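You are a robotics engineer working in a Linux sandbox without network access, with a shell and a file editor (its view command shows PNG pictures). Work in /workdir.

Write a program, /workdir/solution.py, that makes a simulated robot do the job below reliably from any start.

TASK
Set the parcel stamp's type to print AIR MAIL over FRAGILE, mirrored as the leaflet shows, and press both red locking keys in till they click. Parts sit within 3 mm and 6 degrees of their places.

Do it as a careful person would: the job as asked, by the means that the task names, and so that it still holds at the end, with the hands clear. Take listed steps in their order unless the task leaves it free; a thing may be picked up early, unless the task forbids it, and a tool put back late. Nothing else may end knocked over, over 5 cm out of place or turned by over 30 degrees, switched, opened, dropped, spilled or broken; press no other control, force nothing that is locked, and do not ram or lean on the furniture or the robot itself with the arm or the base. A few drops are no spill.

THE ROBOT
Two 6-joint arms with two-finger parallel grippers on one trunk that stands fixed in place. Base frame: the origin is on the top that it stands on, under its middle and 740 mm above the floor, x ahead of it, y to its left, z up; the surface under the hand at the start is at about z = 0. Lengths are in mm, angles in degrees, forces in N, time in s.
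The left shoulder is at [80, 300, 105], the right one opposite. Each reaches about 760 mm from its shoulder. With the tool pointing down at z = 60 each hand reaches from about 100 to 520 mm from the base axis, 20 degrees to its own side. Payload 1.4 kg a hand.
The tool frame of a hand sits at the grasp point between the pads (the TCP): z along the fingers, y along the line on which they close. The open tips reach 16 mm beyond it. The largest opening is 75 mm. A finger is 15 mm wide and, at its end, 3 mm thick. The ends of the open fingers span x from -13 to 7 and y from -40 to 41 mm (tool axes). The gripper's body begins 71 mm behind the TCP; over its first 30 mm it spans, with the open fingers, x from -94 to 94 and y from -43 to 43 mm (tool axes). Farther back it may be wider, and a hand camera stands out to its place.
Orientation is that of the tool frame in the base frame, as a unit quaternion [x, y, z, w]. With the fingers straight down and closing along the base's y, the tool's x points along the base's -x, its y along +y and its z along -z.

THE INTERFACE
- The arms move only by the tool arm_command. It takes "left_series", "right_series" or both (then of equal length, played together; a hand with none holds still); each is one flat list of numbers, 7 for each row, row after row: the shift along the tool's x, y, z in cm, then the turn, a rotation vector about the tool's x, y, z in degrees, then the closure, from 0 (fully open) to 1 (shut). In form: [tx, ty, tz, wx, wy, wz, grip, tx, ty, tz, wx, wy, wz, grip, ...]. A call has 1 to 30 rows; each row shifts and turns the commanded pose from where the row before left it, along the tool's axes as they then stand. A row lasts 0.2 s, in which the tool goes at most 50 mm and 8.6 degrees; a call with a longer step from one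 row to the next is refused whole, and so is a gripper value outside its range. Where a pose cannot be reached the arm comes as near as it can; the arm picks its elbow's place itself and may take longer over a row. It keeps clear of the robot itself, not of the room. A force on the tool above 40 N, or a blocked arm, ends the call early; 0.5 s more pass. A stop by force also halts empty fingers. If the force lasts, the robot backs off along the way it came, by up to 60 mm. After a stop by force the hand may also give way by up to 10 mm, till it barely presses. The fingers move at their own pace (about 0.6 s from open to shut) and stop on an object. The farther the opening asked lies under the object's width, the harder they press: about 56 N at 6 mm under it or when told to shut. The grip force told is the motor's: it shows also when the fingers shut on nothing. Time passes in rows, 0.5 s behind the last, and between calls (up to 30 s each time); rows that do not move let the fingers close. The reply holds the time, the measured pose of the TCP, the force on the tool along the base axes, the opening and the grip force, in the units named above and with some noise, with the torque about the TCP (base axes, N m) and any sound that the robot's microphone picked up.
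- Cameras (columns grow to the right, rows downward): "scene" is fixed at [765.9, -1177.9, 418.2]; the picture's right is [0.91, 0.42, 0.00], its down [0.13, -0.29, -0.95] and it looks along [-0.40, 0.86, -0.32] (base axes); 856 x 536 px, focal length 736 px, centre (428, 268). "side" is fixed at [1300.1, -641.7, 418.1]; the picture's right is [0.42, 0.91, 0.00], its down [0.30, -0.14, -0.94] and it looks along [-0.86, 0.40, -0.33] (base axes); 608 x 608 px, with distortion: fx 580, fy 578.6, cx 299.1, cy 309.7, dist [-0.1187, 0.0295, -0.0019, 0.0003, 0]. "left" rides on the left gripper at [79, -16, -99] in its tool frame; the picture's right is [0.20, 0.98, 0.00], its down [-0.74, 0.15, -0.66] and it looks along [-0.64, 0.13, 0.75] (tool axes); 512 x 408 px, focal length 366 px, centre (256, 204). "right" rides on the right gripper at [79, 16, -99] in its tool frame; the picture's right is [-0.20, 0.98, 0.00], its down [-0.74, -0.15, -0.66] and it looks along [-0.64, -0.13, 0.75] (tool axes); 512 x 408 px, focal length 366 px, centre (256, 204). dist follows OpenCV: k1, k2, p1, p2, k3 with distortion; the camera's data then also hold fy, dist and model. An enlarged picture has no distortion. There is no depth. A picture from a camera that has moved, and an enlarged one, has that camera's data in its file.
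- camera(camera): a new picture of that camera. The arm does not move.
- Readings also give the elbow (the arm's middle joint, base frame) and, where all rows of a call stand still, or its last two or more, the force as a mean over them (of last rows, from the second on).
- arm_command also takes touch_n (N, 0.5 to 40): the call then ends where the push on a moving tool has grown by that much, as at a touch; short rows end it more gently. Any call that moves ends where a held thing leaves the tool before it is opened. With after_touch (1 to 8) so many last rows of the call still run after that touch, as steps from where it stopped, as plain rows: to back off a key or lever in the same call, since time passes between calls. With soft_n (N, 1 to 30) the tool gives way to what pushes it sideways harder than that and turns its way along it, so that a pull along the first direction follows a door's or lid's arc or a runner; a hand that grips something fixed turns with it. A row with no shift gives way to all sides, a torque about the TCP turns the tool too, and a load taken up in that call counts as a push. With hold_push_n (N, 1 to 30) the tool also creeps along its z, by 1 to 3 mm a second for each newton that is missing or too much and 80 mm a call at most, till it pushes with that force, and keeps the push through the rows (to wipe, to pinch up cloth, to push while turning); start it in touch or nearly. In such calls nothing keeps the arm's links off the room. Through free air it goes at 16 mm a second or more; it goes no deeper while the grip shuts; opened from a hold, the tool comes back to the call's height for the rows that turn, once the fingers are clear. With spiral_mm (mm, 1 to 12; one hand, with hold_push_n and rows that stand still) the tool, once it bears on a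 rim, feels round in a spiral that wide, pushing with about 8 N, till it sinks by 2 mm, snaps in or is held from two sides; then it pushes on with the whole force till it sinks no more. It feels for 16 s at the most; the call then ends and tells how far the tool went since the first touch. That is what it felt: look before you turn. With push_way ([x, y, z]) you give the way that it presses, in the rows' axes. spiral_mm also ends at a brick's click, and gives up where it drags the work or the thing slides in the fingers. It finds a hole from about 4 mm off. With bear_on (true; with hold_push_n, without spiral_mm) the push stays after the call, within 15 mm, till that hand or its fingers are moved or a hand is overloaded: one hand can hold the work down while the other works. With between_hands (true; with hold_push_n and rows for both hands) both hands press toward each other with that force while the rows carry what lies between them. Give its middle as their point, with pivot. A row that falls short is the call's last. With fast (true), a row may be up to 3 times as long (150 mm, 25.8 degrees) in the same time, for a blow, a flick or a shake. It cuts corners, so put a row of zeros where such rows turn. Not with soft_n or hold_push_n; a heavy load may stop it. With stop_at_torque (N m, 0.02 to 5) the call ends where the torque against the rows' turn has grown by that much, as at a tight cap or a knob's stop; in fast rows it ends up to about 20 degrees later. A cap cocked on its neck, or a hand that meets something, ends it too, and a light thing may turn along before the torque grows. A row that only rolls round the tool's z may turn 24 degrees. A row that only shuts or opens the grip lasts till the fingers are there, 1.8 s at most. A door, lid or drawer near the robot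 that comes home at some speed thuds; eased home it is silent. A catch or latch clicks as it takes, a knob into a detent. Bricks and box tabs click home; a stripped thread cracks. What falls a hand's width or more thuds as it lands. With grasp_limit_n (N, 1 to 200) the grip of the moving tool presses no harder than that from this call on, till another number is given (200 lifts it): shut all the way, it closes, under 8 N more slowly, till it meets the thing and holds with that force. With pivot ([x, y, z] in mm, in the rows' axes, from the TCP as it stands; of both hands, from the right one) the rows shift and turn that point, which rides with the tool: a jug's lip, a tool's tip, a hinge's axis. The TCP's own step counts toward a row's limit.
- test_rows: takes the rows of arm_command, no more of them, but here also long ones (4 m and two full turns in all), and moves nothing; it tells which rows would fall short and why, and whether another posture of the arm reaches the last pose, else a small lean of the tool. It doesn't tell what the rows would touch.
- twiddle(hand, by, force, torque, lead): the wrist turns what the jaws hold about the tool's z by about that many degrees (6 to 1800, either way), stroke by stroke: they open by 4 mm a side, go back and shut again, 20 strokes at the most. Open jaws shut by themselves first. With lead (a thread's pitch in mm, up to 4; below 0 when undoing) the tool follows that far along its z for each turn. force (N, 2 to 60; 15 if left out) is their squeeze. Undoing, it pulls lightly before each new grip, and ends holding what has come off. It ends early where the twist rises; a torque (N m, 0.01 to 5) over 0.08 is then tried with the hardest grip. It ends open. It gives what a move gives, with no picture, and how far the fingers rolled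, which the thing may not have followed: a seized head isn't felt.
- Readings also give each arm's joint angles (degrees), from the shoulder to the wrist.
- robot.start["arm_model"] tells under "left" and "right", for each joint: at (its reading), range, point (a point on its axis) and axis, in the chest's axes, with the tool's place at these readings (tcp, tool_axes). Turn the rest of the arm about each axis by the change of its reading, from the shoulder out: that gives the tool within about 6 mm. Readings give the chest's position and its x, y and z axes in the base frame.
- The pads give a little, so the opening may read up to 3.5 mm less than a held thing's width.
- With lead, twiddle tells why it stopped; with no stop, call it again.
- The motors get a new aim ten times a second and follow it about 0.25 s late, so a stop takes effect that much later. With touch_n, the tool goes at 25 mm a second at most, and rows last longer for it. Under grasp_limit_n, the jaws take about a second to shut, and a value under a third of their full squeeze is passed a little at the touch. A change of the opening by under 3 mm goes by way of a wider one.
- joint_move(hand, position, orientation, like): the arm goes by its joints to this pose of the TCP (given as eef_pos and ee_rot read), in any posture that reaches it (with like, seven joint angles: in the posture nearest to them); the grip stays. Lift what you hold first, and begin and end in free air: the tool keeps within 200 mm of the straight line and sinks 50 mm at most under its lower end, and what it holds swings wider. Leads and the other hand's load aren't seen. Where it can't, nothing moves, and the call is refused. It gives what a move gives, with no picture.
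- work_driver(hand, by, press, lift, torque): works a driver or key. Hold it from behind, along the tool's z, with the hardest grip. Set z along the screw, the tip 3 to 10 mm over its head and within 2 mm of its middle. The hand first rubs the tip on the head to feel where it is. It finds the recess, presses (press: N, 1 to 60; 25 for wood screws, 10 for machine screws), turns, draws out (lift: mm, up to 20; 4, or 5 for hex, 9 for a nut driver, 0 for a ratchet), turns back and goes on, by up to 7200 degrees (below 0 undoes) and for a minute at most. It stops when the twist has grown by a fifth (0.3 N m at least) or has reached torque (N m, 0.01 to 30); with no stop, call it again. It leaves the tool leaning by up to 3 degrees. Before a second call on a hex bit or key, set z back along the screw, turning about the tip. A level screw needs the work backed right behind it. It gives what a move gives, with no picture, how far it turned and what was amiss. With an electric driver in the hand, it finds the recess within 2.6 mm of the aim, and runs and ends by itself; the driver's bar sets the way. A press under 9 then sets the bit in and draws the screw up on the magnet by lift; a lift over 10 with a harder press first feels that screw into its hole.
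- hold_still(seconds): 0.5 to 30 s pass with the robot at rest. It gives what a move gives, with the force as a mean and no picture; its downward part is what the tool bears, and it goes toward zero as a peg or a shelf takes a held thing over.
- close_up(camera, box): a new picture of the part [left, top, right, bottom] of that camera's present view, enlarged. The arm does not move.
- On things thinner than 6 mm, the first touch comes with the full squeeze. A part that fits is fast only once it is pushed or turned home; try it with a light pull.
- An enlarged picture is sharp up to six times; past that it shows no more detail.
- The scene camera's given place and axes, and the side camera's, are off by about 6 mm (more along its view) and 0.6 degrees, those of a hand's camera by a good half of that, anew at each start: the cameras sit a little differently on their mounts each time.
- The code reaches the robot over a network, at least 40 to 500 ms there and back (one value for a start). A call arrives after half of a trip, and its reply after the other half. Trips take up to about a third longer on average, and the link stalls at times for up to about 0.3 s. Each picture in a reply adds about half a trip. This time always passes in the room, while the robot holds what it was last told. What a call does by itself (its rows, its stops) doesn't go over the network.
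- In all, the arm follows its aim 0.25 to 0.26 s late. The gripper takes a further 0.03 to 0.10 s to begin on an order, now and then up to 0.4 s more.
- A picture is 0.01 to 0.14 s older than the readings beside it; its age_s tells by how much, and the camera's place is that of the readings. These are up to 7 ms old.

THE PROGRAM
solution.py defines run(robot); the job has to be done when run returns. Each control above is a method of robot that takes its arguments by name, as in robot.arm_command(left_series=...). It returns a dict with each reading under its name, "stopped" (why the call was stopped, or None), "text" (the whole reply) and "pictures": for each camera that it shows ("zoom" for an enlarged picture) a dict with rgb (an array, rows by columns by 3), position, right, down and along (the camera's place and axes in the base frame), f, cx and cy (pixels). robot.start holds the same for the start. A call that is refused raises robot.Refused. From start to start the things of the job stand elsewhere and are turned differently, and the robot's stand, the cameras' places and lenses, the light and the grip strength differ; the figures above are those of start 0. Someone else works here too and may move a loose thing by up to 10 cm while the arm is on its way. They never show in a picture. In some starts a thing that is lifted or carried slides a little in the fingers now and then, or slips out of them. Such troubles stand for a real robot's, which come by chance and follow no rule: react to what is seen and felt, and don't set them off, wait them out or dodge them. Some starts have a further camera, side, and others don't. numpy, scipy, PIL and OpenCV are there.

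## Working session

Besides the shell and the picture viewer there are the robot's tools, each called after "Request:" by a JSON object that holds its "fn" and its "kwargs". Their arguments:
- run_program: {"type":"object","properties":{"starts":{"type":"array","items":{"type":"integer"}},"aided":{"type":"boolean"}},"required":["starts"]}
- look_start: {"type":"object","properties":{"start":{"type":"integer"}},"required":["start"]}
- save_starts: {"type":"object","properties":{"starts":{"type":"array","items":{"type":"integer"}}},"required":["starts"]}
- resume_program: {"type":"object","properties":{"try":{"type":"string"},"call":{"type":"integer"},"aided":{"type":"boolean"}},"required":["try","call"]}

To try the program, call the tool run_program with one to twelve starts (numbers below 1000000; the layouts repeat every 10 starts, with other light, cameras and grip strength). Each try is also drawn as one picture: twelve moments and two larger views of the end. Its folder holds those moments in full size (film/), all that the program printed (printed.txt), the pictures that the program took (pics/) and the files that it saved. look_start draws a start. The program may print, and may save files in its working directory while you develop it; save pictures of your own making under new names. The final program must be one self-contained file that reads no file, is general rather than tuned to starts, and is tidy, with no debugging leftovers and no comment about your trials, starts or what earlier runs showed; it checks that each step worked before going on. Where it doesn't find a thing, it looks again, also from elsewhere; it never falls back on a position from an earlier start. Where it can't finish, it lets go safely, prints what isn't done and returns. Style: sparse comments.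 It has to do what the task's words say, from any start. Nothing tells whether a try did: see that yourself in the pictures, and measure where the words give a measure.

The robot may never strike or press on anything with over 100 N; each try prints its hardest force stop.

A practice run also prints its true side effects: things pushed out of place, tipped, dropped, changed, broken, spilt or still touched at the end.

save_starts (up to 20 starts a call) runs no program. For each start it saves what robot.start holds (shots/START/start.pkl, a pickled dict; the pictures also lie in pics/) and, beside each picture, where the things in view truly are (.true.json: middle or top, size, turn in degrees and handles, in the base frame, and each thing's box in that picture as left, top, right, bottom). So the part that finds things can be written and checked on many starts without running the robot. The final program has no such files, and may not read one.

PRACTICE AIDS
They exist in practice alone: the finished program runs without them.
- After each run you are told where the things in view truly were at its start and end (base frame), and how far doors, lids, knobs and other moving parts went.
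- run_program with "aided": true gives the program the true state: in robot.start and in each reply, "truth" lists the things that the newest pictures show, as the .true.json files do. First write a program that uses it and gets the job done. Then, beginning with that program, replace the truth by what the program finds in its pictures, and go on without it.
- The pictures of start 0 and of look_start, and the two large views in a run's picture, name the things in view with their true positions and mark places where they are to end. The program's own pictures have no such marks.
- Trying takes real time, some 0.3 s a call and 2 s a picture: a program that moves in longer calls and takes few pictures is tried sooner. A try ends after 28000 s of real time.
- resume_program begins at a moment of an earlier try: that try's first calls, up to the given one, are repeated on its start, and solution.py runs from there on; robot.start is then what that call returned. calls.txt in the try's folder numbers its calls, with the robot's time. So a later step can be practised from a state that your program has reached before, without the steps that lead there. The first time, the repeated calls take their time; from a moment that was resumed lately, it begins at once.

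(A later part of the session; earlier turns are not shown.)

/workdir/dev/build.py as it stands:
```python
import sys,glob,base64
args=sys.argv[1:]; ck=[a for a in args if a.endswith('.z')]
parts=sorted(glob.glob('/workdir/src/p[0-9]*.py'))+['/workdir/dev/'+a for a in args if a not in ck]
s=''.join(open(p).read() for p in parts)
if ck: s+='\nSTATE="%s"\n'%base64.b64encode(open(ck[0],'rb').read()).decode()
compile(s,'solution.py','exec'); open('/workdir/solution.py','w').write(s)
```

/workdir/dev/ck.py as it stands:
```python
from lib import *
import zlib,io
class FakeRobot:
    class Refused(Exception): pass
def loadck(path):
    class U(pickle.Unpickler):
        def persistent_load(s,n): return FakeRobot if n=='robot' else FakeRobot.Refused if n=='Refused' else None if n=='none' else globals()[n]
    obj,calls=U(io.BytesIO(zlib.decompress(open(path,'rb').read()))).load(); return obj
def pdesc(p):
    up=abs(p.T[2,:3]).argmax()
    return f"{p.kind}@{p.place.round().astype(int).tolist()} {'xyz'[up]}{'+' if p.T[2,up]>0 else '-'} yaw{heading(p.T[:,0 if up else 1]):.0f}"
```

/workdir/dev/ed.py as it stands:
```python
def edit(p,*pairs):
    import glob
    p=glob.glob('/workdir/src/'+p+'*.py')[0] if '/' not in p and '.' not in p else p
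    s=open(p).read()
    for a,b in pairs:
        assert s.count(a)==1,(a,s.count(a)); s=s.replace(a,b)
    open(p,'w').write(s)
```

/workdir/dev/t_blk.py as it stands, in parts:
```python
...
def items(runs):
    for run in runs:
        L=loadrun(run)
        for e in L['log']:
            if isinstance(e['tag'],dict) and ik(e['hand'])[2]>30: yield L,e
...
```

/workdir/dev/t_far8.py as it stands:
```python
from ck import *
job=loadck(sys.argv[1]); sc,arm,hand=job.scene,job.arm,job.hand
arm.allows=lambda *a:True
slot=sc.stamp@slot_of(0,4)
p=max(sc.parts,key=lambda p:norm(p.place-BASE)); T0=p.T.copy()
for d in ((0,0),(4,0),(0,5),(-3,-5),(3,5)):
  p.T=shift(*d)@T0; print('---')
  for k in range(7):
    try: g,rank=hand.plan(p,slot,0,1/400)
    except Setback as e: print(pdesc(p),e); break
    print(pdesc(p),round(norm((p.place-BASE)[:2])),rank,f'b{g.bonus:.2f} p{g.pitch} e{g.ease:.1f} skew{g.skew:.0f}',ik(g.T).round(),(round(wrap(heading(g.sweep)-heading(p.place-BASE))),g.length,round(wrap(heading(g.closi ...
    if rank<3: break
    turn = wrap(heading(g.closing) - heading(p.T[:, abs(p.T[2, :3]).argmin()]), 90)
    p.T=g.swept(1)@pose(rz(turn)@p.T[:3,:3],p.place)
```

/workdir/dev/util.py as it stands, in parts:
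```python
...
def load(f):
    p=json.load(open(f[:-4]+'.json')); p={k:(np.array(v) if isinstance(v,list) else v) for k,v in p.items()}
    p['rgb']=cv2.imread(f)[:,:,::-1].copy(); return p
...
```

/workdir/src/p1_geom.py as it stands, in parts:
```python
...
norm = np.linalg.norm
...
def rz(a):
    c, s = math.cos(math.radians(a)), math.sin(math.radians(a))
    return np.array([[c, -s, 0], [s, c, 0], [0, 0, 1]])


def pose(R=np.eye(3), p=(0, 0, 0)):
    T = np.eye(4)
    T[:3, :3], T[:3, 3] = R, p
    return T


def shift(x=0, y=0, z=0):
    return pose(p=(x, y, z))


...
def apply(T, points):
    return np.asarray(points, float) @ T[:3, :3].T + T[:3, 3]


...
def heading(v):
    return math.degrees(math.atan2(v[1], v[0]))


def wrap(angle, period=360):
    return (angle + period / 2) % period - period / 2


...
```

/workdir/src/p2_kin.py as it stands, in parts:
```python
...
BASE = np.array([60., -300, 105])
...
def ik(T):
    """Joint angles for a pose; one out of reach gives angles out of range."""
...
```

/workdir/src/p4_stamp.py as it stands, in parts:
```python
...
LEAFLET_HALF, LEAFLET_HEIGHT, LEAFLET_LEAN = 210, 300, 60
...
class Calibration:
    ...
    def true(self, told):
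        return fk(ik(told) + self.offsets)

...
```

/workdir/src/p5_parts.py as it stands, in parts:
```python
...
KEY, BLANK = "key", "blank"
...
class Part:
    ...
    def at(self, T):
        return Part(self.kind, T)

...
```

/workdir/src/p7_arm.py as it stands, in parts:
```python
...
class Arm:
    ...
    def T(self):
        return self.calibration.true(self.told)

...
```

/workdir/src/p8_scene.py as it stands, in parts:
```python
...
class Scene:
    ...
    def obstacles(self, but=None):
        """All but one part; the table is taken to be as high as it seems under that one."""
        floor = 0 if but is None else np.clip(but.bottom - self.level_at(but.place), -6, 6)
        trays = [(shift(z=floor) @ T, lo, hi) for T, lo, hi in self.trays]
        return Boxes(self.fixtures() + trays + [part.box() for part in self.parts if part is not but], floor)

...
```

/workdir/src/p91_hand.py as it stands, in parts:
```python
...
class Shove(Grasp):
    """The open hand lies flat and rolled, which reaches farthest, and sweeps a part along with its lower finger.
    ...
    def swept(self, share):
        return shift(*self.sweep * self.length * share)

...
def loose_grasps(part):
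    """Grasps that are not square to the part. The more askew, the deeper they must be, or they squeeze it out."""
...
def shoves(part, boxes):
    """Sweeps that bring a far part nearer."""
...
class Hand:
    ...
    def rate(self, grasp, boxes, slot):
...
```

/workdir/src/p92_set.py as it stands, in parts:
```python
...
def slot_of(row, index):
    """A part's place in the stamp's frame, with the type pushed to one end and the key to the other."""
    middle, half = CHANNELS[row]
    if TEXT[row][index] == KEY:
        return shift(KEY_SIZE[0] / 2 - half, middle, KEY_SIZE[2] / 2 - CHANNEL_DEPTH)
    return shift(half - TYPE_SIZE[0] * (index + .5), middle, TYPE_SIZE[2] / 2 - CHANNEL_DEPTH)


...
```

View /workdir/v/a.png

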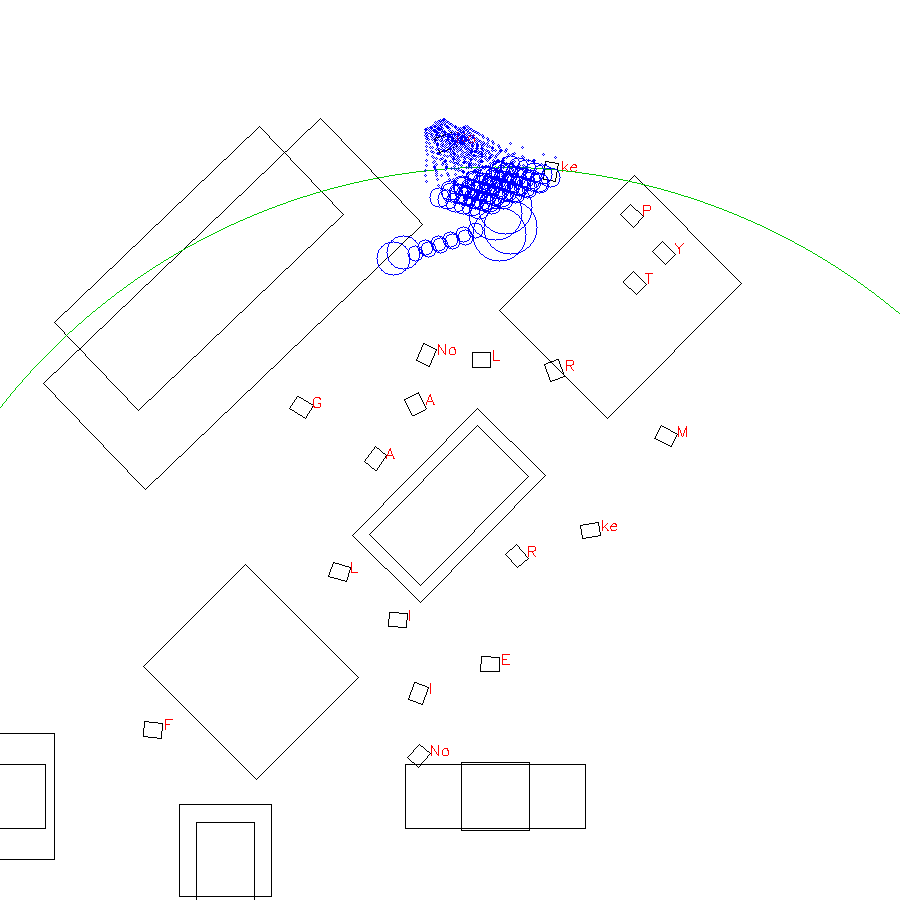

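```bash
cd /workdir/dev; export OMP_NUM_THREADS=1; cat > t_far9.py <<'E'
from ck import *
import time
job=loadck(sys.argv[1]); sc,arm,hand=job.scene,job.arm,job.hand
arm.allows=lambda *a:True
slot=sc.stamp@slot_of(0,4)
p=max(sc.parts,key=lambda p:norm(p.place-BASE)); T0=p.T.copy()
boxes=sc.obstacles(p)
for d in ((0,5),(3,5)):
  p.T=shift(*d)@T0; print('---',pdesc(p))
  best={}
  for g in shoves(p,boxes):
    if hand.rate(g,boxes,slot):
        k=(round(wrap(heading(g.sweep)-heading(p.place-BASE))),g.length,round(wrap(heading(g.closing)-90-heading(p.place-BASE))))
        if k not in best or g.ease>best[k].ease: best[k]=g
  for k,g in sorted(best.items()):
    q=p.at(g.swept(1)@pose(rz(wrap(heading(g.closing)-p.yaw,90))@p.T[:3,:3],p.place))
    t=time.time(); e=[hand.rate(h,boxes,slot) for h in loose_grasps(q)]
    print(k,f'b{g.bonus:.2f} e{g.ease:.1f}',pdesc(q),round(norm((q.place-BASE)[:2])),'n',sum(x>0 for x in e),round(max(e),2),round(time.time()-t,1))
E
python3 t_far9.py ../runs/032_start34/ck_0150.z
```

```text
--- None@[786, -240, 11] z+ yaw20
(108, 18, 8) b0.45 e1.3 None@[779, -223, 11] z+ yaw13 723 n 0 0 0.8
(116, 18, 16) b0.59 e0.9 None@[777, -224, 11] z+ yaw21 721 n 0 0 0.9
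(118, 18, 8) b0.61 e1.2 None@[777, -225, 11] z+ yaw13 720 n 0 0 1.1
(118, 30, 8) b0.52 e1.0 None@[770, -215, 11] z+ yaw13 715 n 0 0 1.7
(126, 18, 16) b0.72 e0.8 None@[774, -226, 11] z+ yaw21 718 n 0 0 1.1
(128, 18, 8) b0.74 e1.0 None@[774, -227, 11] z+ yaw13 718 n 1 0.51 1.4
(128, 30, 8) b0.71 e1.0 None@[766, -218, 11] z+ yaw13 711 n 0 0 2.5
(128, 50, 8) b0.72 e1.0 None@[752, -203, 11] z+ yaw13 699 n 0 0 3.7
(136, 18, 16) b0.85 e0.6 None@[772, -228, 11] z+ yaw21 716 n 1 0.55 1.3
(136, 30, 16) b0.87 e0.6 None@[763, -221, 11] z+ yaw21 707 n 2 0.81 2.2
--- None@[789, -240, 11] z+ yaw20
(116, 18, 16) b0.66 e0.6 None@[780, -224, 11] z+ yaw21 724 n 0 0 0.7
(118, 18, 8) b0.70 e0.9 None@[780, -225, 11] z+ yaw13 723 n 0 0 0.8
(126, 18, 16) b0.88 e0.5 None@[777, -226, 11] z+ yaw21 721 n 0 0 0.8
(128, 18, 8) b0.91 e0.8 None@[777, -227, 11] z+ yaw13 721 n 0 0 1.1
(128, 30, 8) b0.89 e0.8 None@[769, -218, 11] z+ yaw13 714 n 0 0 1.9
(128, 50, 8) b0.91 e0.8 None@[755, -203, 11] z+ yaw13 702 n 0 0 3.4
```

```bash
cd /workdir/dev; export OMP_NUM_THREADS=1; cat > t_far10.py <<'E'
from ck import *
import time
job=loadck(sys.argv[1]); sc,arm,hand=job.scene,job.arm,job.hand
arm.allows=lambda *a:True
slot=sc.stamp@slot_of(0,4)
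p=max(sc.parts,key=lambda p:norm(p.place-BASE)); T0=p.T.copy()
boxes=sc.obstacles(p)
for d in ((0,5),(3,5),(-9,20),(-12,13)):
  p.T=shift(*d)@T0; print('---',pdesc(p)); out=p.place-BASE
  for side in (1,-1):
   for turn in range(-32,41,8):
    best=(0,)
    for pitch,roll,op in itertools.product((58,62,67,71,74,77),(44,52,60,70,80),(42,65,75)):
        g=Shove(p,rz(heading(out)+side*turn)[:,1],pitch,side*roll,op,25,25)
        e=hand.rate(g,boxes,slot)
        if e>best[0]: best=(round(e,2),pitch,roll,op,ik(g.T).round())
    if best[0]: print(side,turn,best)
E
python3 t_far10.py ../runs/032_start34/ck_0150.z
```

```text
--- None@[786, -240, 11] z+ yaw20
1 8 (np.float64(1.11), 71, 70, 42, array([-3., 75., 39., -4., 75., 65.]))
1 16 (np.float64(0.67), 74, 52, 65, array([-2., 78., 31., -2., 68., 45.]))
--- None@[789, -240, 11] z+ yaw20
1 8 (np.float64(0.64), 71, 70, 65, array([-2., 78., 32.,  0., 76., 65.]))
--- None@[777, -225, 11] z+ yaw20
1 8 (np.float64(1.36), 67, 70, 42, array([-1., 75., 36.,  3., 76., 64.]))
1 16 (np.float64(0.9), 71, 60, 42, array([-2., 79., 30.,  2., 67., 52.]))
--- None@[774, -232, 11] z+ yaw20
1 8 (np.float64(1.82), 67, 70, 42, array([-2., 73., 40.,  1., 76., 64.]))
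1 16 (np.float64(1.43), 71, 52, 42, array([-2., 75., 37., -1., 68., 44.]))
```

```bash
cd /workdir/dev; export OMP_NUM_THREADS=1; cat > t_far11.py <<'E'
from ck import *
job=loadck(sys.argv[1]); sc,arm,hand=job.scene,job.arm,job.hand
slot=sc.stamp@slot_of(0,4)
p=max(sc.parts,key=lambda p:norm(p.place-BASE)); T0=p.T.copy()
boxes=sc.obstacles(p); yaw=float(sys.argv[2])
ys=range(-200,-245,-8)
print('    ',*[f'{y:5d}' for y in ys])
for x in range(780,735,-8):
  row=[]
  for y in ys:
    q=p.at(pose(rz(yaw-20)@T0[:3,:3],(x,y,11)))
    row.append(max(hand.rate(h,boxes,slot) for h in loose_grasps(q)))
  print(x,*[f'{e:5.1f}' for e in row],flush=True)
E
(python3 t_far11.py ../runs/032_start34/ck_0150.z 13 > /tmp/a1 &  python3 t_far11.py ../runs/032_start34/ck_0150.z 22 >/tmp/a2; wait); cat /tmp/a1 /tmp/a2; grep -l . ../shots/*/pics/*scene*.true.json | head -30; python3 - <<'E'
import json,glob
for s in (4,14,24,34):
    for f in glob.glob(f'/workdir/shots/{s}/pics/*scene*.true.json'):
        t=json.load(open(f)); t=t if isinstance(t,list) else t.get('things',t)
        for x in t:
            if 'leaf' in x['name'] or 'blank' in x['name'] or 'spac' in x['name']: print(s,x)
E
```

```text
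      -200  -208  -216  -224  -232  -240
780   0.0   0.0   0.0   0.0   0.0   0.0
772   0.0   0.0   0.0   0.5   0.8   1.1
764   0.0   0.0   0.0   1.0   1.3   1.3
756   0.0   0.0   0.7   1.3   1.5   1.6
748   0.0   0.0   1.1   1.6   1.8   1.8
740   0.0   0.0   0.9   1.6   1.9   2.0
      -200  -208  -216  -224  -232  -240
780   0.0   0.0   0.0   0.0   0.0   0.0
772   0.0   0.0   0.0   0.0   0.8   0.8
764   0.0   0.0   0.0   0.0   1.2   1.2
756   0.0   0.0   0.6   1.1   1.3   1.5
748   0.0   0.0   1.0   1.5   1.5   1.7
740   0.0   0.0   0.9   1.5   1.8   2.0
../shots/0/pics/000_scene.true.json
../shots/1/pics/000_scene.true.json
../shots/10/pics/000_scene.true.json
../shots/11/pics/000_scene.true.json
../shots/12/pics/000_scene.true.json
../shots/13/pics/000_scene.true.json
../shots/14/pics/000_scene.true.json
../shots/15/pics/000_scene.true.json
../shots/16/pics/000_scene.true.json
../shots/17/pics/000_scene.true.json
../shots/18/pics/000_scene.true.json
../shots/19/pics/000_scene.true.json
../shots/2/pics/000_scene.true.json
../shots/3/pics/000_scene.true.json
../shots/4/pics/000_scene.true.json
../shots/5/pics/000_scene.true.json
../shots/6/pics/000_scene.true.json
../shots/7/pics/000_scene.true.json
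../shots/8/pics/000_scene.true.json
../shots/9/pics/000_scene.true.json
4 {'name': 'blank type block', 'centre': [784.0, -253.0, 11.0], 'size': [16.0, 20.0, 21.0], 'yaw': -161.0, 'tilt': 0, 'foot_top_z': [0.0, 21.0], 'box': [691, 416, 709, 439]}
14 {'name': 'blank type block', 'centre': [784.0, -253.0, 11.0], 'size': [16.0, 20.0, 21.0], 'yaw': -161.0, 'tilt': 0, 'foot_top_z': [0.0, 21.0], 'box': [626, 344, 640, 360]}
```

```bash
cd /workdir/dev; export OMP_NUM_THREADS=1; grep -n "LEAFLET" ../src/p4_stamp.py | head; python3 - <<'E'
import json,glob,sys
sys.argv=['x']
from ck import *
for s,ck in ((4,'032_start34/ck_0150.z'),(9,'031_start39/ck_0161.z')):
    t=json.load(open(f'/workdir/shots/{s}/pics/000_scene.true.json')); t=t if isinstance(t,list) else t.get('things',t)
    for x in t:
        if 'block' not in x['name'] : print(s,{k:v for k,v in x.items() if k!='box'})
    job=loadck('../runs/'+ck); sc=job.scene
    T,lo,hi=sc.leaflet[0]; print('est',apply(T,(np.array(lo)+hi)/2).round(1),heading(T[:,0]),lo,hi, sc.stamp[:3,3], heading(sc.stamp[:,0]))
    print([pdesc(p) for p in sc.parts if p.kind==KEY])
E
```

```text
11:LEAFLET_HALF, LEAFLET_HEIGHT, LEAFLET_LEAN = 210, 300, 60
107:    up = rx(LEAFLET_LEAN)[:, 1] * LEAFLET_HEIGHT
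108:    return np.array([(s * LEAFLET_HALF, 0, 2) + h * up for s, h in ((-1, 0), (1, 0), (1, 1), (-1, 1))])
4 {'name': 'locking key', 'centre': [756.0, -370.0, 10.0], 'size': [14.0, 20.0, 20.0], 'yaw': 81.0, 'tilt': 0, 'foot_top_z': [0.0, 20.0]}
est [607.4  -8.3 130. ] -46.17397513985457 (-213, -2, -8) (213, 305, 3) [ 383.27 -248.36   76.  ] -44.67397513985457
['key@[355, -405, 10] z+ yaw10', 'key@[755, -361, 10] z+ yaw82']
9 {'name': 'locking key', 'centre': [274.0, -552.0, 19.0], 'size': [14.0, 20.0, 20.0], 'yaw': -27.0, 'tilt': 3, 'foot_top_z': [8.0, 29.0]}
est [ 595.6 -128.8  130. ] -84.01861175939086 (-213, -2, -8) (213, 305, 3) [ 265.65 -198.01   76.  ] -89.01861175939086
['key@[297, -556, 19] z+ yaw154', 'key@[170, -234, 10] z+ yaw99']
```

```bash
cd /workdir/dev; export OMP_NUM_THREADS=1; cp -r ../src src_bak5; python3 - <<'E'
from ed import edit
edit('p91',("shove.bonus = 1.5 * gain","shove.bonus = gain + (turn + bias) / 25 - length / 150"))
edit('p6',("(-half - 3, -2, -8), (half + 3, LEAFLET_HEIGHT + 5, 3)","(-half, -2, -8), (half, LEAFLET_HEIGHT + 5, 3)"))
E
sed -i 's/^slot=sc.stamp/T,lo,hi=sc.leaflet[0]; sc.leaflet[0]=(T,(-210,*lo[1:]),(210,*hi[1:]))\nslot=sc.stamp/' t_far8.py; python3 t_far8.py ../runs/032_start34/ck_0150.z; python3 build.py dbg.py watch.py
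```

```text
---
None@[786, -245, 11] z+ yaw20 728 3 b2.01 p71 e1.3 skew36 [-2. 75. 38. -3. 76. 55.] (128, 18, 8)
None@[774, -232, 11] z+ yaw12 717 2 b-1.93 p59 e0.6 skew33 [ 2. 74. 30. 18. 83. 28.] 
---
None@[790, -245, 11] z+ yaw20 732 3 b2.12 p71 e0.8 skew28 [-3. 78. 33. -2. 75. 65.] (128, 30, 8)
None@[770, -223, 11] z+ yaw12 714 2 b-2.02 p59 e0.7 skew30 [ 2. 72. 33. 17. 77. 24.] 
---
None@[786, -240, 11] z+ yaw20 729 3 b2.00 p71 e1.0 skew28 [-3. 76. 38. -4. 75. 65.] (128, 18, 8)
None@[774, -227, 11] z+ yaw13 718 2 b-2.03 p59 e0.5 skew31 [ 1. 75. 27. 20. 78. 24.] 
---
None@[783, -250, 11] z+ yaw20 725 3 b2.01 p71 e1.9 skew42 [-2. 73. 41. -5. 77. 47.] (128, 18, 8)
None@[771, -236, 11] z+ yaw12 714 2 b-2.05 p59 e1.0 skew36 [ 3. 69. 38. 13. 88. 31.] 
---
None@[789, -240, 11] z+ yaw20 732 3 b2.02 p71 e0.8 skew28 [-3. 78. 34. -2. 75. 65.] (128, 18, 8)
None@[777, -227, 11] z+ yaw13 721 2 b-2.05 p59 e0.6 skew36 [ 3. 74. 30. 18. 88. 31.] 
```

Request:
{"fn": "run_program", "kwargs": {"starts": [44]}}

```text
start 44: the program ran to its end; ended at 830 s after 828 calls; force stops 0; side effects: none; picture: runs/036_start44/film.png
truly, at the start (base frame, mm): letter a type block middle [498.0, -216.0, 12.0], turned -64.0 degrees; letter a type block middle [438.0, -171.0, 12.0], turned 53.0 degrees; letter a type block middle [553.0, -229.0, 12.0], turned 66.0 degrees; letter i type block middle [260.0, -195.0, 12.0], turned 177.0 degrees; letter i type block middle [179.0, -217.0, 12.0], turned -110.0 degrees; letter i type block middle [110.0, -216.0, 12.0], turned -132.0 degrees; letter r type block middle [534.0, -371.0, 12.0], turned 110.0 degrees; letter r type block middle [329.0, -327.0, 12.0], turned -49.0 degrees; blank type block middle [784.0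, -253.0, 11.0], turned -161.0 degrees; letter m type block middle [461.0, -495.0, 12.0], turned -28.0 degrees; letter l type block middle [314.0, -131.0, 12.0], turned 163.0 degrees; letter l type block middle [547.0, -290.0, 12.0], turned -179.0 degrees; letter f type block middle [139.0, 69.0, 12.0], turned -7.0 degrees; letter g type block middle [498.0, -90.0, 12.0], turned 147.0 degrees; letter e type block middle [210.0, -297.0, 12.0], turned 179.0 degrees; locking key middle [756.0, -370.0, 10.0], turned 81.0 degrees
truly, at the end (base frame, mm): letter a type block middle [445.0, -283.0, 80.0], turned -45.0 degrees; letter a type block middle [438.0, -171.0, 12.0], turned 53.0 degrees; letter a type block middle [387.0, -224.0, 80.0], turned -45.0 degrees; letter i type block middle [434.0, -271.0, 80.0], turned 135.0 degrees; letter i type block middle [376.0, -213.0, 80.0], turned -45.0 degrees; letter i type block middle [110.0, -216.0, 12.0], turned -132.0 degrees; letter r type block middle [399.0, -292.0, 80.0], turned -46.0 degrees; letter r type block middle [423.0, -260.0, 80.0], turned -45.0 degrees; blank type block middle [410.0, -247.0, 79.0], turned 135.0 degrees; letter m type block middle [399.0, -236.0, 80.0], turned -45.0 degrees; letter l type block middle [386.0, -83.0, 12.0], turned 42.0 degrees; letter l type block middle [365.0, -202.0, 80.0], turned -45.0 degrees; letter f type block middle [412.0, -304.0, 80.0], turned -44.0 degrees; letter g type block middle [498.0, -90.0, 12.0], turned 147.0 degrees; letter e type block middle [210.0, -297.0, 12.0], turned 179.0 degrees; locking key middle [756.0, -370.0, 10.0], turned 81.0 degrees
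c763 85s] reread False A@[434, -166, 10] z+ yaw54 -0.4
[203 c764 85s] !! SETBACK the part is not where it was
[203 c765 85s] recover None
[203 c765 85s] find A A@[434, -166, 10] z+ yaw54
[203 c766 85s] plan A rank0 final=True b-0.06 p6>6 o36 e1.9
[204 c769 85s] reread True A@[434, -166, 11] z+ yaw54 -0.0
[205 c771 85s] plan A rank0 final=True b-0.06 p6>6 o36 e1.9
[206 c774 86s] reread False A@[434, -166, 11] z+ yaw54 -0.0
[206 c775 86s] !! SETBACK the part is not between the fingers
[206 c776 86s] recover None
[206 c776 86s] find A A@[434, -166, 11] z+ yaw54
[206 c777 86s] plan A rank0 final=True b0.08 p16>16 o36 e2.0
[207 c780 86s] reread False A@[434, -166, 11] z+ yaw54 -0.0
[208 c781 86s] !! SETBACK the part is not where it was
[208 c782 86s] recover None
[208 c782 86s] find A A@[434, -166, 11] z+ yaw54
[208 c783 86s] plan A rank0 final=True b-0.06 p6>6 o36 e1.9
[209 c786 86s] reread True A@[434, -166, 10] z+ yaw54 -0.1
[210 c788 86s] plan A rank0 final=True b-0.06 p6>6 o36 e1.9
[211 c791 87s] reread False A@[434, -166, 10] z+ yaw54 -0.1
[211 c792 87s] !! SETBACK the part is not between the fingers
[211 c793 87s] recover None
[211 c793 87s] find A A@[434, -166, 10] z+ yaw54
[211 c794 87s] plan A rank0 final=True b0.08 p16>16 o36 e2.0
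[212 c797 87s] reread False A@[434, -166, 10] z+ yaw54 -0.1
[213 c798 87s] !! SETBACK the part is not where it was
[213 c799 87s] recover None
[213 c799 87s] find A A@[434, -166, 10] z+ yaw54
[213 c800 87s] plan A rank0 final=True b-0.06 p6>6 o36 e1.9
[214 c803 87s] reread True A@[434, -166, 10] z+ yaw54 -0.1
[215 c805 87s] plan A rank0 final=True b-0.06 p6>6 o36 e1.9
[216 c808 87s] reread False A@[434, -166, 10] z+ yaw54 -0.1
[216 c809 88s] !! SETBACK the part is not between the fingers
[216 c810 88s] recover None
[216 c810 88s] find A A@[434, -166, 10] z+ yaw54
[216 c811 88s] plan A rank0 final=True b0.08 p16>16 o36 e2.0
[217 c814 88s] reread False A@[434, -166, 10] z+ yaw54 -0.1
[218 c815 88s] !! SETBACK the part is not where it was
[218 c816 88s] recover None
[218 c816 88s] find A A@[434, -166, 10] z+ yaw54
[218 c817 88s] plan A rank0 final=True b-0.06 p6>6 o36 e1.9
[219 c820 88s] reread True A@[434, -166, 10] z+ yaw54 -0.2
[220 c822 88s] plan A rank0 final=True b-0.06 p6>6 o36 e1.9
[221 c825 88s] reread False A@[434, -166, 10] z+ yaw54 -0.2
[221 c826 88s] !! SETBACK the part is not between the fingers
Not done: the A of row 2 cannot be set.
Row 2 still lacks: A, G, I, L, E, key.
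[221 c828 89s] END [9, 2] [True, False]
```

```bash
cd /workdir; grep -v -E "TEXT|reread True|check_hold|slide|measure|press" runs/036_start44/printed.txt | cut -c1-190 | head -150
```

```text
[61 c140 19s] survey L@[306, -126, 11] z+ yaw164 F@[133, 82, 11] z+ yaw-6 G@[486, -84, 11] z+ yaw147 R@[327, -325, 11] z+ yaw-49 M@[462, -492, 11] z+ yaw-27 R@[534, -367, 11] z+ yaw111 L@[54
[61 c140 19s] find A A@[435, -166, 11] z+ yaw54
[61 c141 19s] plan A rank0 final=True b-0.06 p6>6 o36 e1.6
[63 c146 20s] plan A rank0 final=True b-0.06 p6>6 o36 e1.6
[64 c149 20s] reread False A@[435, -167, 10] z+ yaw54 -0.4
[64 c150 20s] !! SETBACK the part is not between the fingers
[64 c151 20s] recover None
[64 c151 20s] find A A@[494, -210, 11] z+ yaw-64
[64 c152 20s] plan A rank0 final=True b0.15 p24>24 o36 e2.0
[66 c157 20s] plan A rank0 final=True b0.15 p24>24 o36 e2.0
[71 c184 22s] stands A True [-2.4 -0.4  0.1] q 0.87
[71 c184 22s] find I I@[255, -191, 11] z+ yaw-3
[71 c185 22s] plan I rank0 final=True b0.01 p32>32 o36 e2.0
[73 c190 22s] plan I rank0 final=True b0.01 p32>32 o36 e2.0
[78 c218 24s] stands I True [-1.1 -0.2  0.2] q 0.7
[78 c218 24s] find R R@[327, -325, 11] z+ yaw-49
[78 c219 24s] plan R rank0 final=True b-0.06 p6>6 o25 e1.1
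[80 c224 25s] plan R rank1 final=False b0.00 p25>25 o32 e2.0
[82 c229 25s] plan R rank1 final=False b0.00 p25>25 o32 e2.0
[85 c244 25s] put_down R@[311, -346, 11] z+ yaw-49
[85 c244 25s] find R R@[311, -346, 11] z+ yaw-49
[85 c245 26s] plan R rank0 final=True b0.15 p24>24 o36 e2.0
[87 c250 26s] plan R rank0 final=True b0.15 p24>24 o36 e2.0
[92 c277 27s] stands R True [-2.3  0.2  0.4] q 0.75
[93 c280 28s] inspect I@[171, -215, 9] z+ yaw71 [(1, -1)]
[93 c280 28s] find blank blank@[785, -243, 11] z+ yaw19
[93 c281 31s] plan blank rank3 final=False b2.01 p71>71 o42 e1.5 SHOVE 128 L18 turn8 [-2. 75. 39. -4. 76. 55.]
[95 c287 35s] plan blank rank3 final=False b1.95 p71>71 o42 e1.9 SHOVE 128 L18 turn8 [-2. 73. 41. -4. 77. 47.]
[96 c296 35s] shove blank@[770, -231, 14] z+ yaw12 r 714
[96 c296 35s] find blank blank@[770, -231, 14] z+ yaw12
[96 c297 37s] plan blank rank2 final=False b-1.93 p59>59 o36 e0.8 LOOSE skew33 [ 2. 71. 34. 16. 83. 28.] [-140.    0.]
[98 c303 39s] plan blank rank2 final=False b-2.03 p59>59 o35 e0.7 LOOSE skew31 [ 2. 72. 32. 17. 83. 28.] [-135.  -36.]
[99 c316 40s] put_down blank@[637, -261, 10] z+ yaw7
[99 c316 40s] find blank blank@[637, -261, 10] z+ yaw7
[99 c317 51s] plan blank rank2 final=False b-0.38 p49>49 o39 e2.0 LOOSE skew13 [ 6. 39. 87.  6. 99.  8.] [-99.  99.]
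[101 c322 51s] plan blank rank0 final=True b0.01 p32>32 o36 e2.0
[103 c328 52s] plan blank rank0 final=True b0.01 p32>32 o36 e2.0
[108 c357 54s] stands blank True [-2.6 -0.4  0.1] q 0.67
[108 c357 54s] find M M@[462, -492, 11] z+ yaw-27
[108 c358 54s] plan M rank0 final=True b0.15 p24>24 o36 e2.0
[110 c363 55s] plan M rank0 final=True b0.15 p24>24 o36 e2.0
[115 c392 56s] stands M True [-3.1  0.1  0.3] q 0.77
[115 c392 56s] find A A@[552, -223, 11] z+ yaw67
[115 c393 56s] plan A rank0 final=True b0.15 p24>24 o36 e2.0
[117 c399 57s] plan A rank0 final=True b0.15 p24>24 o36 e2.0
[122 c423 59s] stands A True [-4.1  0.1  0.3] q 0.8
[122 c423 59s] find I I@[171, -215, 9] z+ yaw71
[122 c424 59s] plan I rank0 final=True b-0.29 p-12>-12 o36 e2.0
[124 c429 59s] plan I rank0 final=True b-0.29 p-12>-12 o36 e2.0
[129 c457 61s] stands I True [-0.5 -0.4 -0. ] q 0.82
[129 c457 61s] find L L@[306, -126, 11] z+ yaw164
[129 c458 62s] plan L rank1 final=False b0.00 p-5>-5 o32 e2.0
[131 c463 63s] plan L rank1 final=False b0.00 p-5>-5 o32 e2.0
[134 c478 64s] put_down L@[380, -78, 11] z+ yaw43
[134 c478 64s] find L L@[546, -285, 11] z+ yaw-179
[134 c479 64s] plan L rank0 final=True b-0.22 p12>12 o36 e1.3
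[136 c485 64s] plan L rank0 final=True b-0.22 p12>12 o36 e1.4
[141 c511 66s] stands L True [ 1.2 -1.   0.1] q 0.72
[141 c511 66s] find key key@[356, -407, 10] z+ yaw10
[141 c512 66s] plan key rank0 final=True b0.15 p24>24 o36 e2.0
[142 c515 66s] reread False key@[356, -407, 10] z+ yaw10 0.0
[142 c515 66s] lose key@[356, -407, 10] z+ yaw10
[144 c517 66s] !! SETBACK the part is not where it was
[144 c518 66s] recover None
[144 c518 66s] find key key@[312, -462, 9] z+ yaw11
[144 c519 67s] plan key rank0 final=True b0.15 p24>24 o36 e2.0
[146 c524 67s] plan key rank0 final=True b0.15 p24>24 o36 e2.0
[151 c552 69s] stands key True [ 1.1 -0.1  0.1] q 0.57
[152 c564 70s] justify True
[153 c575 71s] lock True (0, -0.5)
[153 c575 71s] find F F@[133, 82, 11] z+ yaw-6
[153 c576 71s] plan F rank0 final=True b0.15 p24>24 o36 e2.0
[157 c583 71s] plan F rank0 final=True b0.15 p24>24 o36 e2.0
[162 c610 73s] stands F True [1.4 0.6 0.1] q 0.79
[162 c610 73s] find R R@[534, -367, 11] z+ yaw111
[162 c611 74s] plan R rank1 final=False b0.00 p46>31 o36 e2.0
[164 c616 75s] plan R rank1 final=False b0.00 p38>25 o36 e2.0
[167 c631 76s] put_down R@[382, -415, 11] z+ yaw-115
[167 c631 76s] find R R@[382, -415, 11] z+ yaw-115
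[167 c632 76s] plan R rank0 final=True b0.08 p16>16 o36 e2.0
[169 c637 77s] plan R rank0 final=True b0.08 p16>16 o36 e2.0
[174 c664 79s] stands R True [-2.8  0.3  0.1] q 0.8
[174 c664 79s] find A A@[435, -167, 10] z+ yaw54
[174 c665 79s] plan A rank0 final=True b-0.06 p6>6 o36 e1.9
[176 c670 80s] plan A rank0 final=True b-0.06 p6>6 o36 e1.9
[177 c673 80s] reread False A@[435, -167, 10] z+ yaw54 -0.5
[177 c674 80s] !! SETBACK the part is not between the fingers
[177 c675 80s] recover None
[177 c675 80s] find A A@[435, -167, 10] z+ yaw54
[177 c676 80s] plan A rank0 final=True b-0.06 p6>6 o36 e1.9
[179 c681 80s] plan A rank0 final=True b-0.06 p6>6 o36 e1.9
[180 c684 80s] reread False A@[435, -168, 10] z+ yaw54 -0.4
[180 c685 80s] !! SETBACK the part is not between the fingers
[180 c686 80s] recover None
[180 c686 80s] find A A@[435, -168, 10] z+ yaw54
[180 c687 81s] plan A rank0 final=True b-0.06 p6>6 o36 e1.9
[182 c692 81s] plan A rank0 final=True b-0.06 p6>6 o36 e1.9
[183 c695 81s] reread False A@[435, -167, 11] z+ yaw54 0.2
[183 c696 81s] !! SETBACK the part is not between the fingers
[183 c697 81s] recover None
[183 c697 81s] find A A@[435, -167, 11] z+ yaw54
[183 c698 81s] plan A rank0 final=True b-0.06 p6>6 o36 e1.9
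[185 c703 82s] plan A rank0 final=True b-0.06 p6>6 o36 e1.9
[186 c706 82s] reread False A@[435, -167, 11] z+ yaw54 0.1
[186 c707 82s] !! SETBACK the part is not between the fingers
[186 c708 82s] recover None
[186 c708 82s] find A A@[435, -167, 11] z+ yaw54
[186 c709 82s] plan A rank0 final=True b0.08 p16>16 o36 e2.0
[187 c712 82s] reread False A@[435, -167, 11] z+ yaw54 0.1
[188 c713 82s] !! SETBACK the part is not where it was
[188 c714 82s] recover None
[188 c714 82s] find A A@[435, -167, 11] z+ yaw54
[188 c715 82s] plan A rank0 final=True b-0.06 p6>6 o36 e1.9
[190 c720 83s] plan A rank0 final=True b-0.06 p6>6 o36 e1.9
[191 c723 83s] reread False A@[434, -166, 10] z+ yaw54 -0.8
[191 c724 83s] !! SETBACK the part is not between the fingers
[191 c725 83s] recover None
[191 c725 83s] find A A@[434, -166, 10] z+ yaw54
[191 c726 83s] plan A rank0 final=True b-0.06 p6>6 o36 e1.9
[193 c731 83s] plan A rank0 final=True b-0.06 p6>6 o36 e1.9
[194 c734 83s] reread False A@[435, -167, 10] z+ yaw54 -0.3
[194 c735 83s] !! SETBACK the part is not between the fingers
[194 c736 83s] recover None
[194 c736 83s] find A A@[435, -167, 10] z+ yaw54
[194 c737 83s] plan A rank0 final=True b0.08 p16>16 o36 e2.0
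[195 c740 84s] reread False A@[435, -167, 10] z+ yaw54 -0.3
[196 c741 84s] !! SETBACK the part is not where it was
[196 c742 84s] recover None
[196 c742 84s] find A A@[435, -167, 10] z+ yaw54
[196 c743 84s] plan A rank0 final=True b0.08 p16>16 o36 e2.0
[197 c746 84s] reread False A@[435, -167, 10] z+ yaw54 -0.3
[198 c747 84s] !! SETBACK the part is not where it was
[198 c748 84s] recover None
[198 c748 84s] find A A@[435, -167, 10] z+ yaw54
[198 c749 84s] plan A rank0 final=True b-0.06 p6>6 o36 e1.9
[200 c754 84s] plan A rank0 final=True b-0.06 p6>6 o36 e1.9
[201 c757 84s] reread False A@[434, -166, 10] z+ yaw54 -0.4
[201 c758 84s] !! SETBACK the part is not between the fingers
[201 c759 84s] recover None
[201 c759 84s] find A A@[434, -166, 10] z+ yaw54
[201 c760 85s] plan A rank0 final=True b0.08 p16>16 o36 e2.0
[202 c763 85s] reread False A@[434, -166, 10] z+ yaw54 -0.4
[203 c764 85s] !! SETBACK the part is not where it was
[203 c765 85s] recover None
[203 c765 85s] find A A@[434, -166, 10] z+ yaw54
[203 c766 85s] plan A rank0 final=True b-0.06 p6>6 o36 e1.9
[205 c771 85s] plan A rank0 final=True b-0.06 p6>6 o36 e1.9
[206 c774 86s] reread False A@[434, -166, 11] z+ yaw54 -0.0
[206 c775 86s] !! SETBACK the part is not between the fingers
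[206 c776 86s] recover None
```

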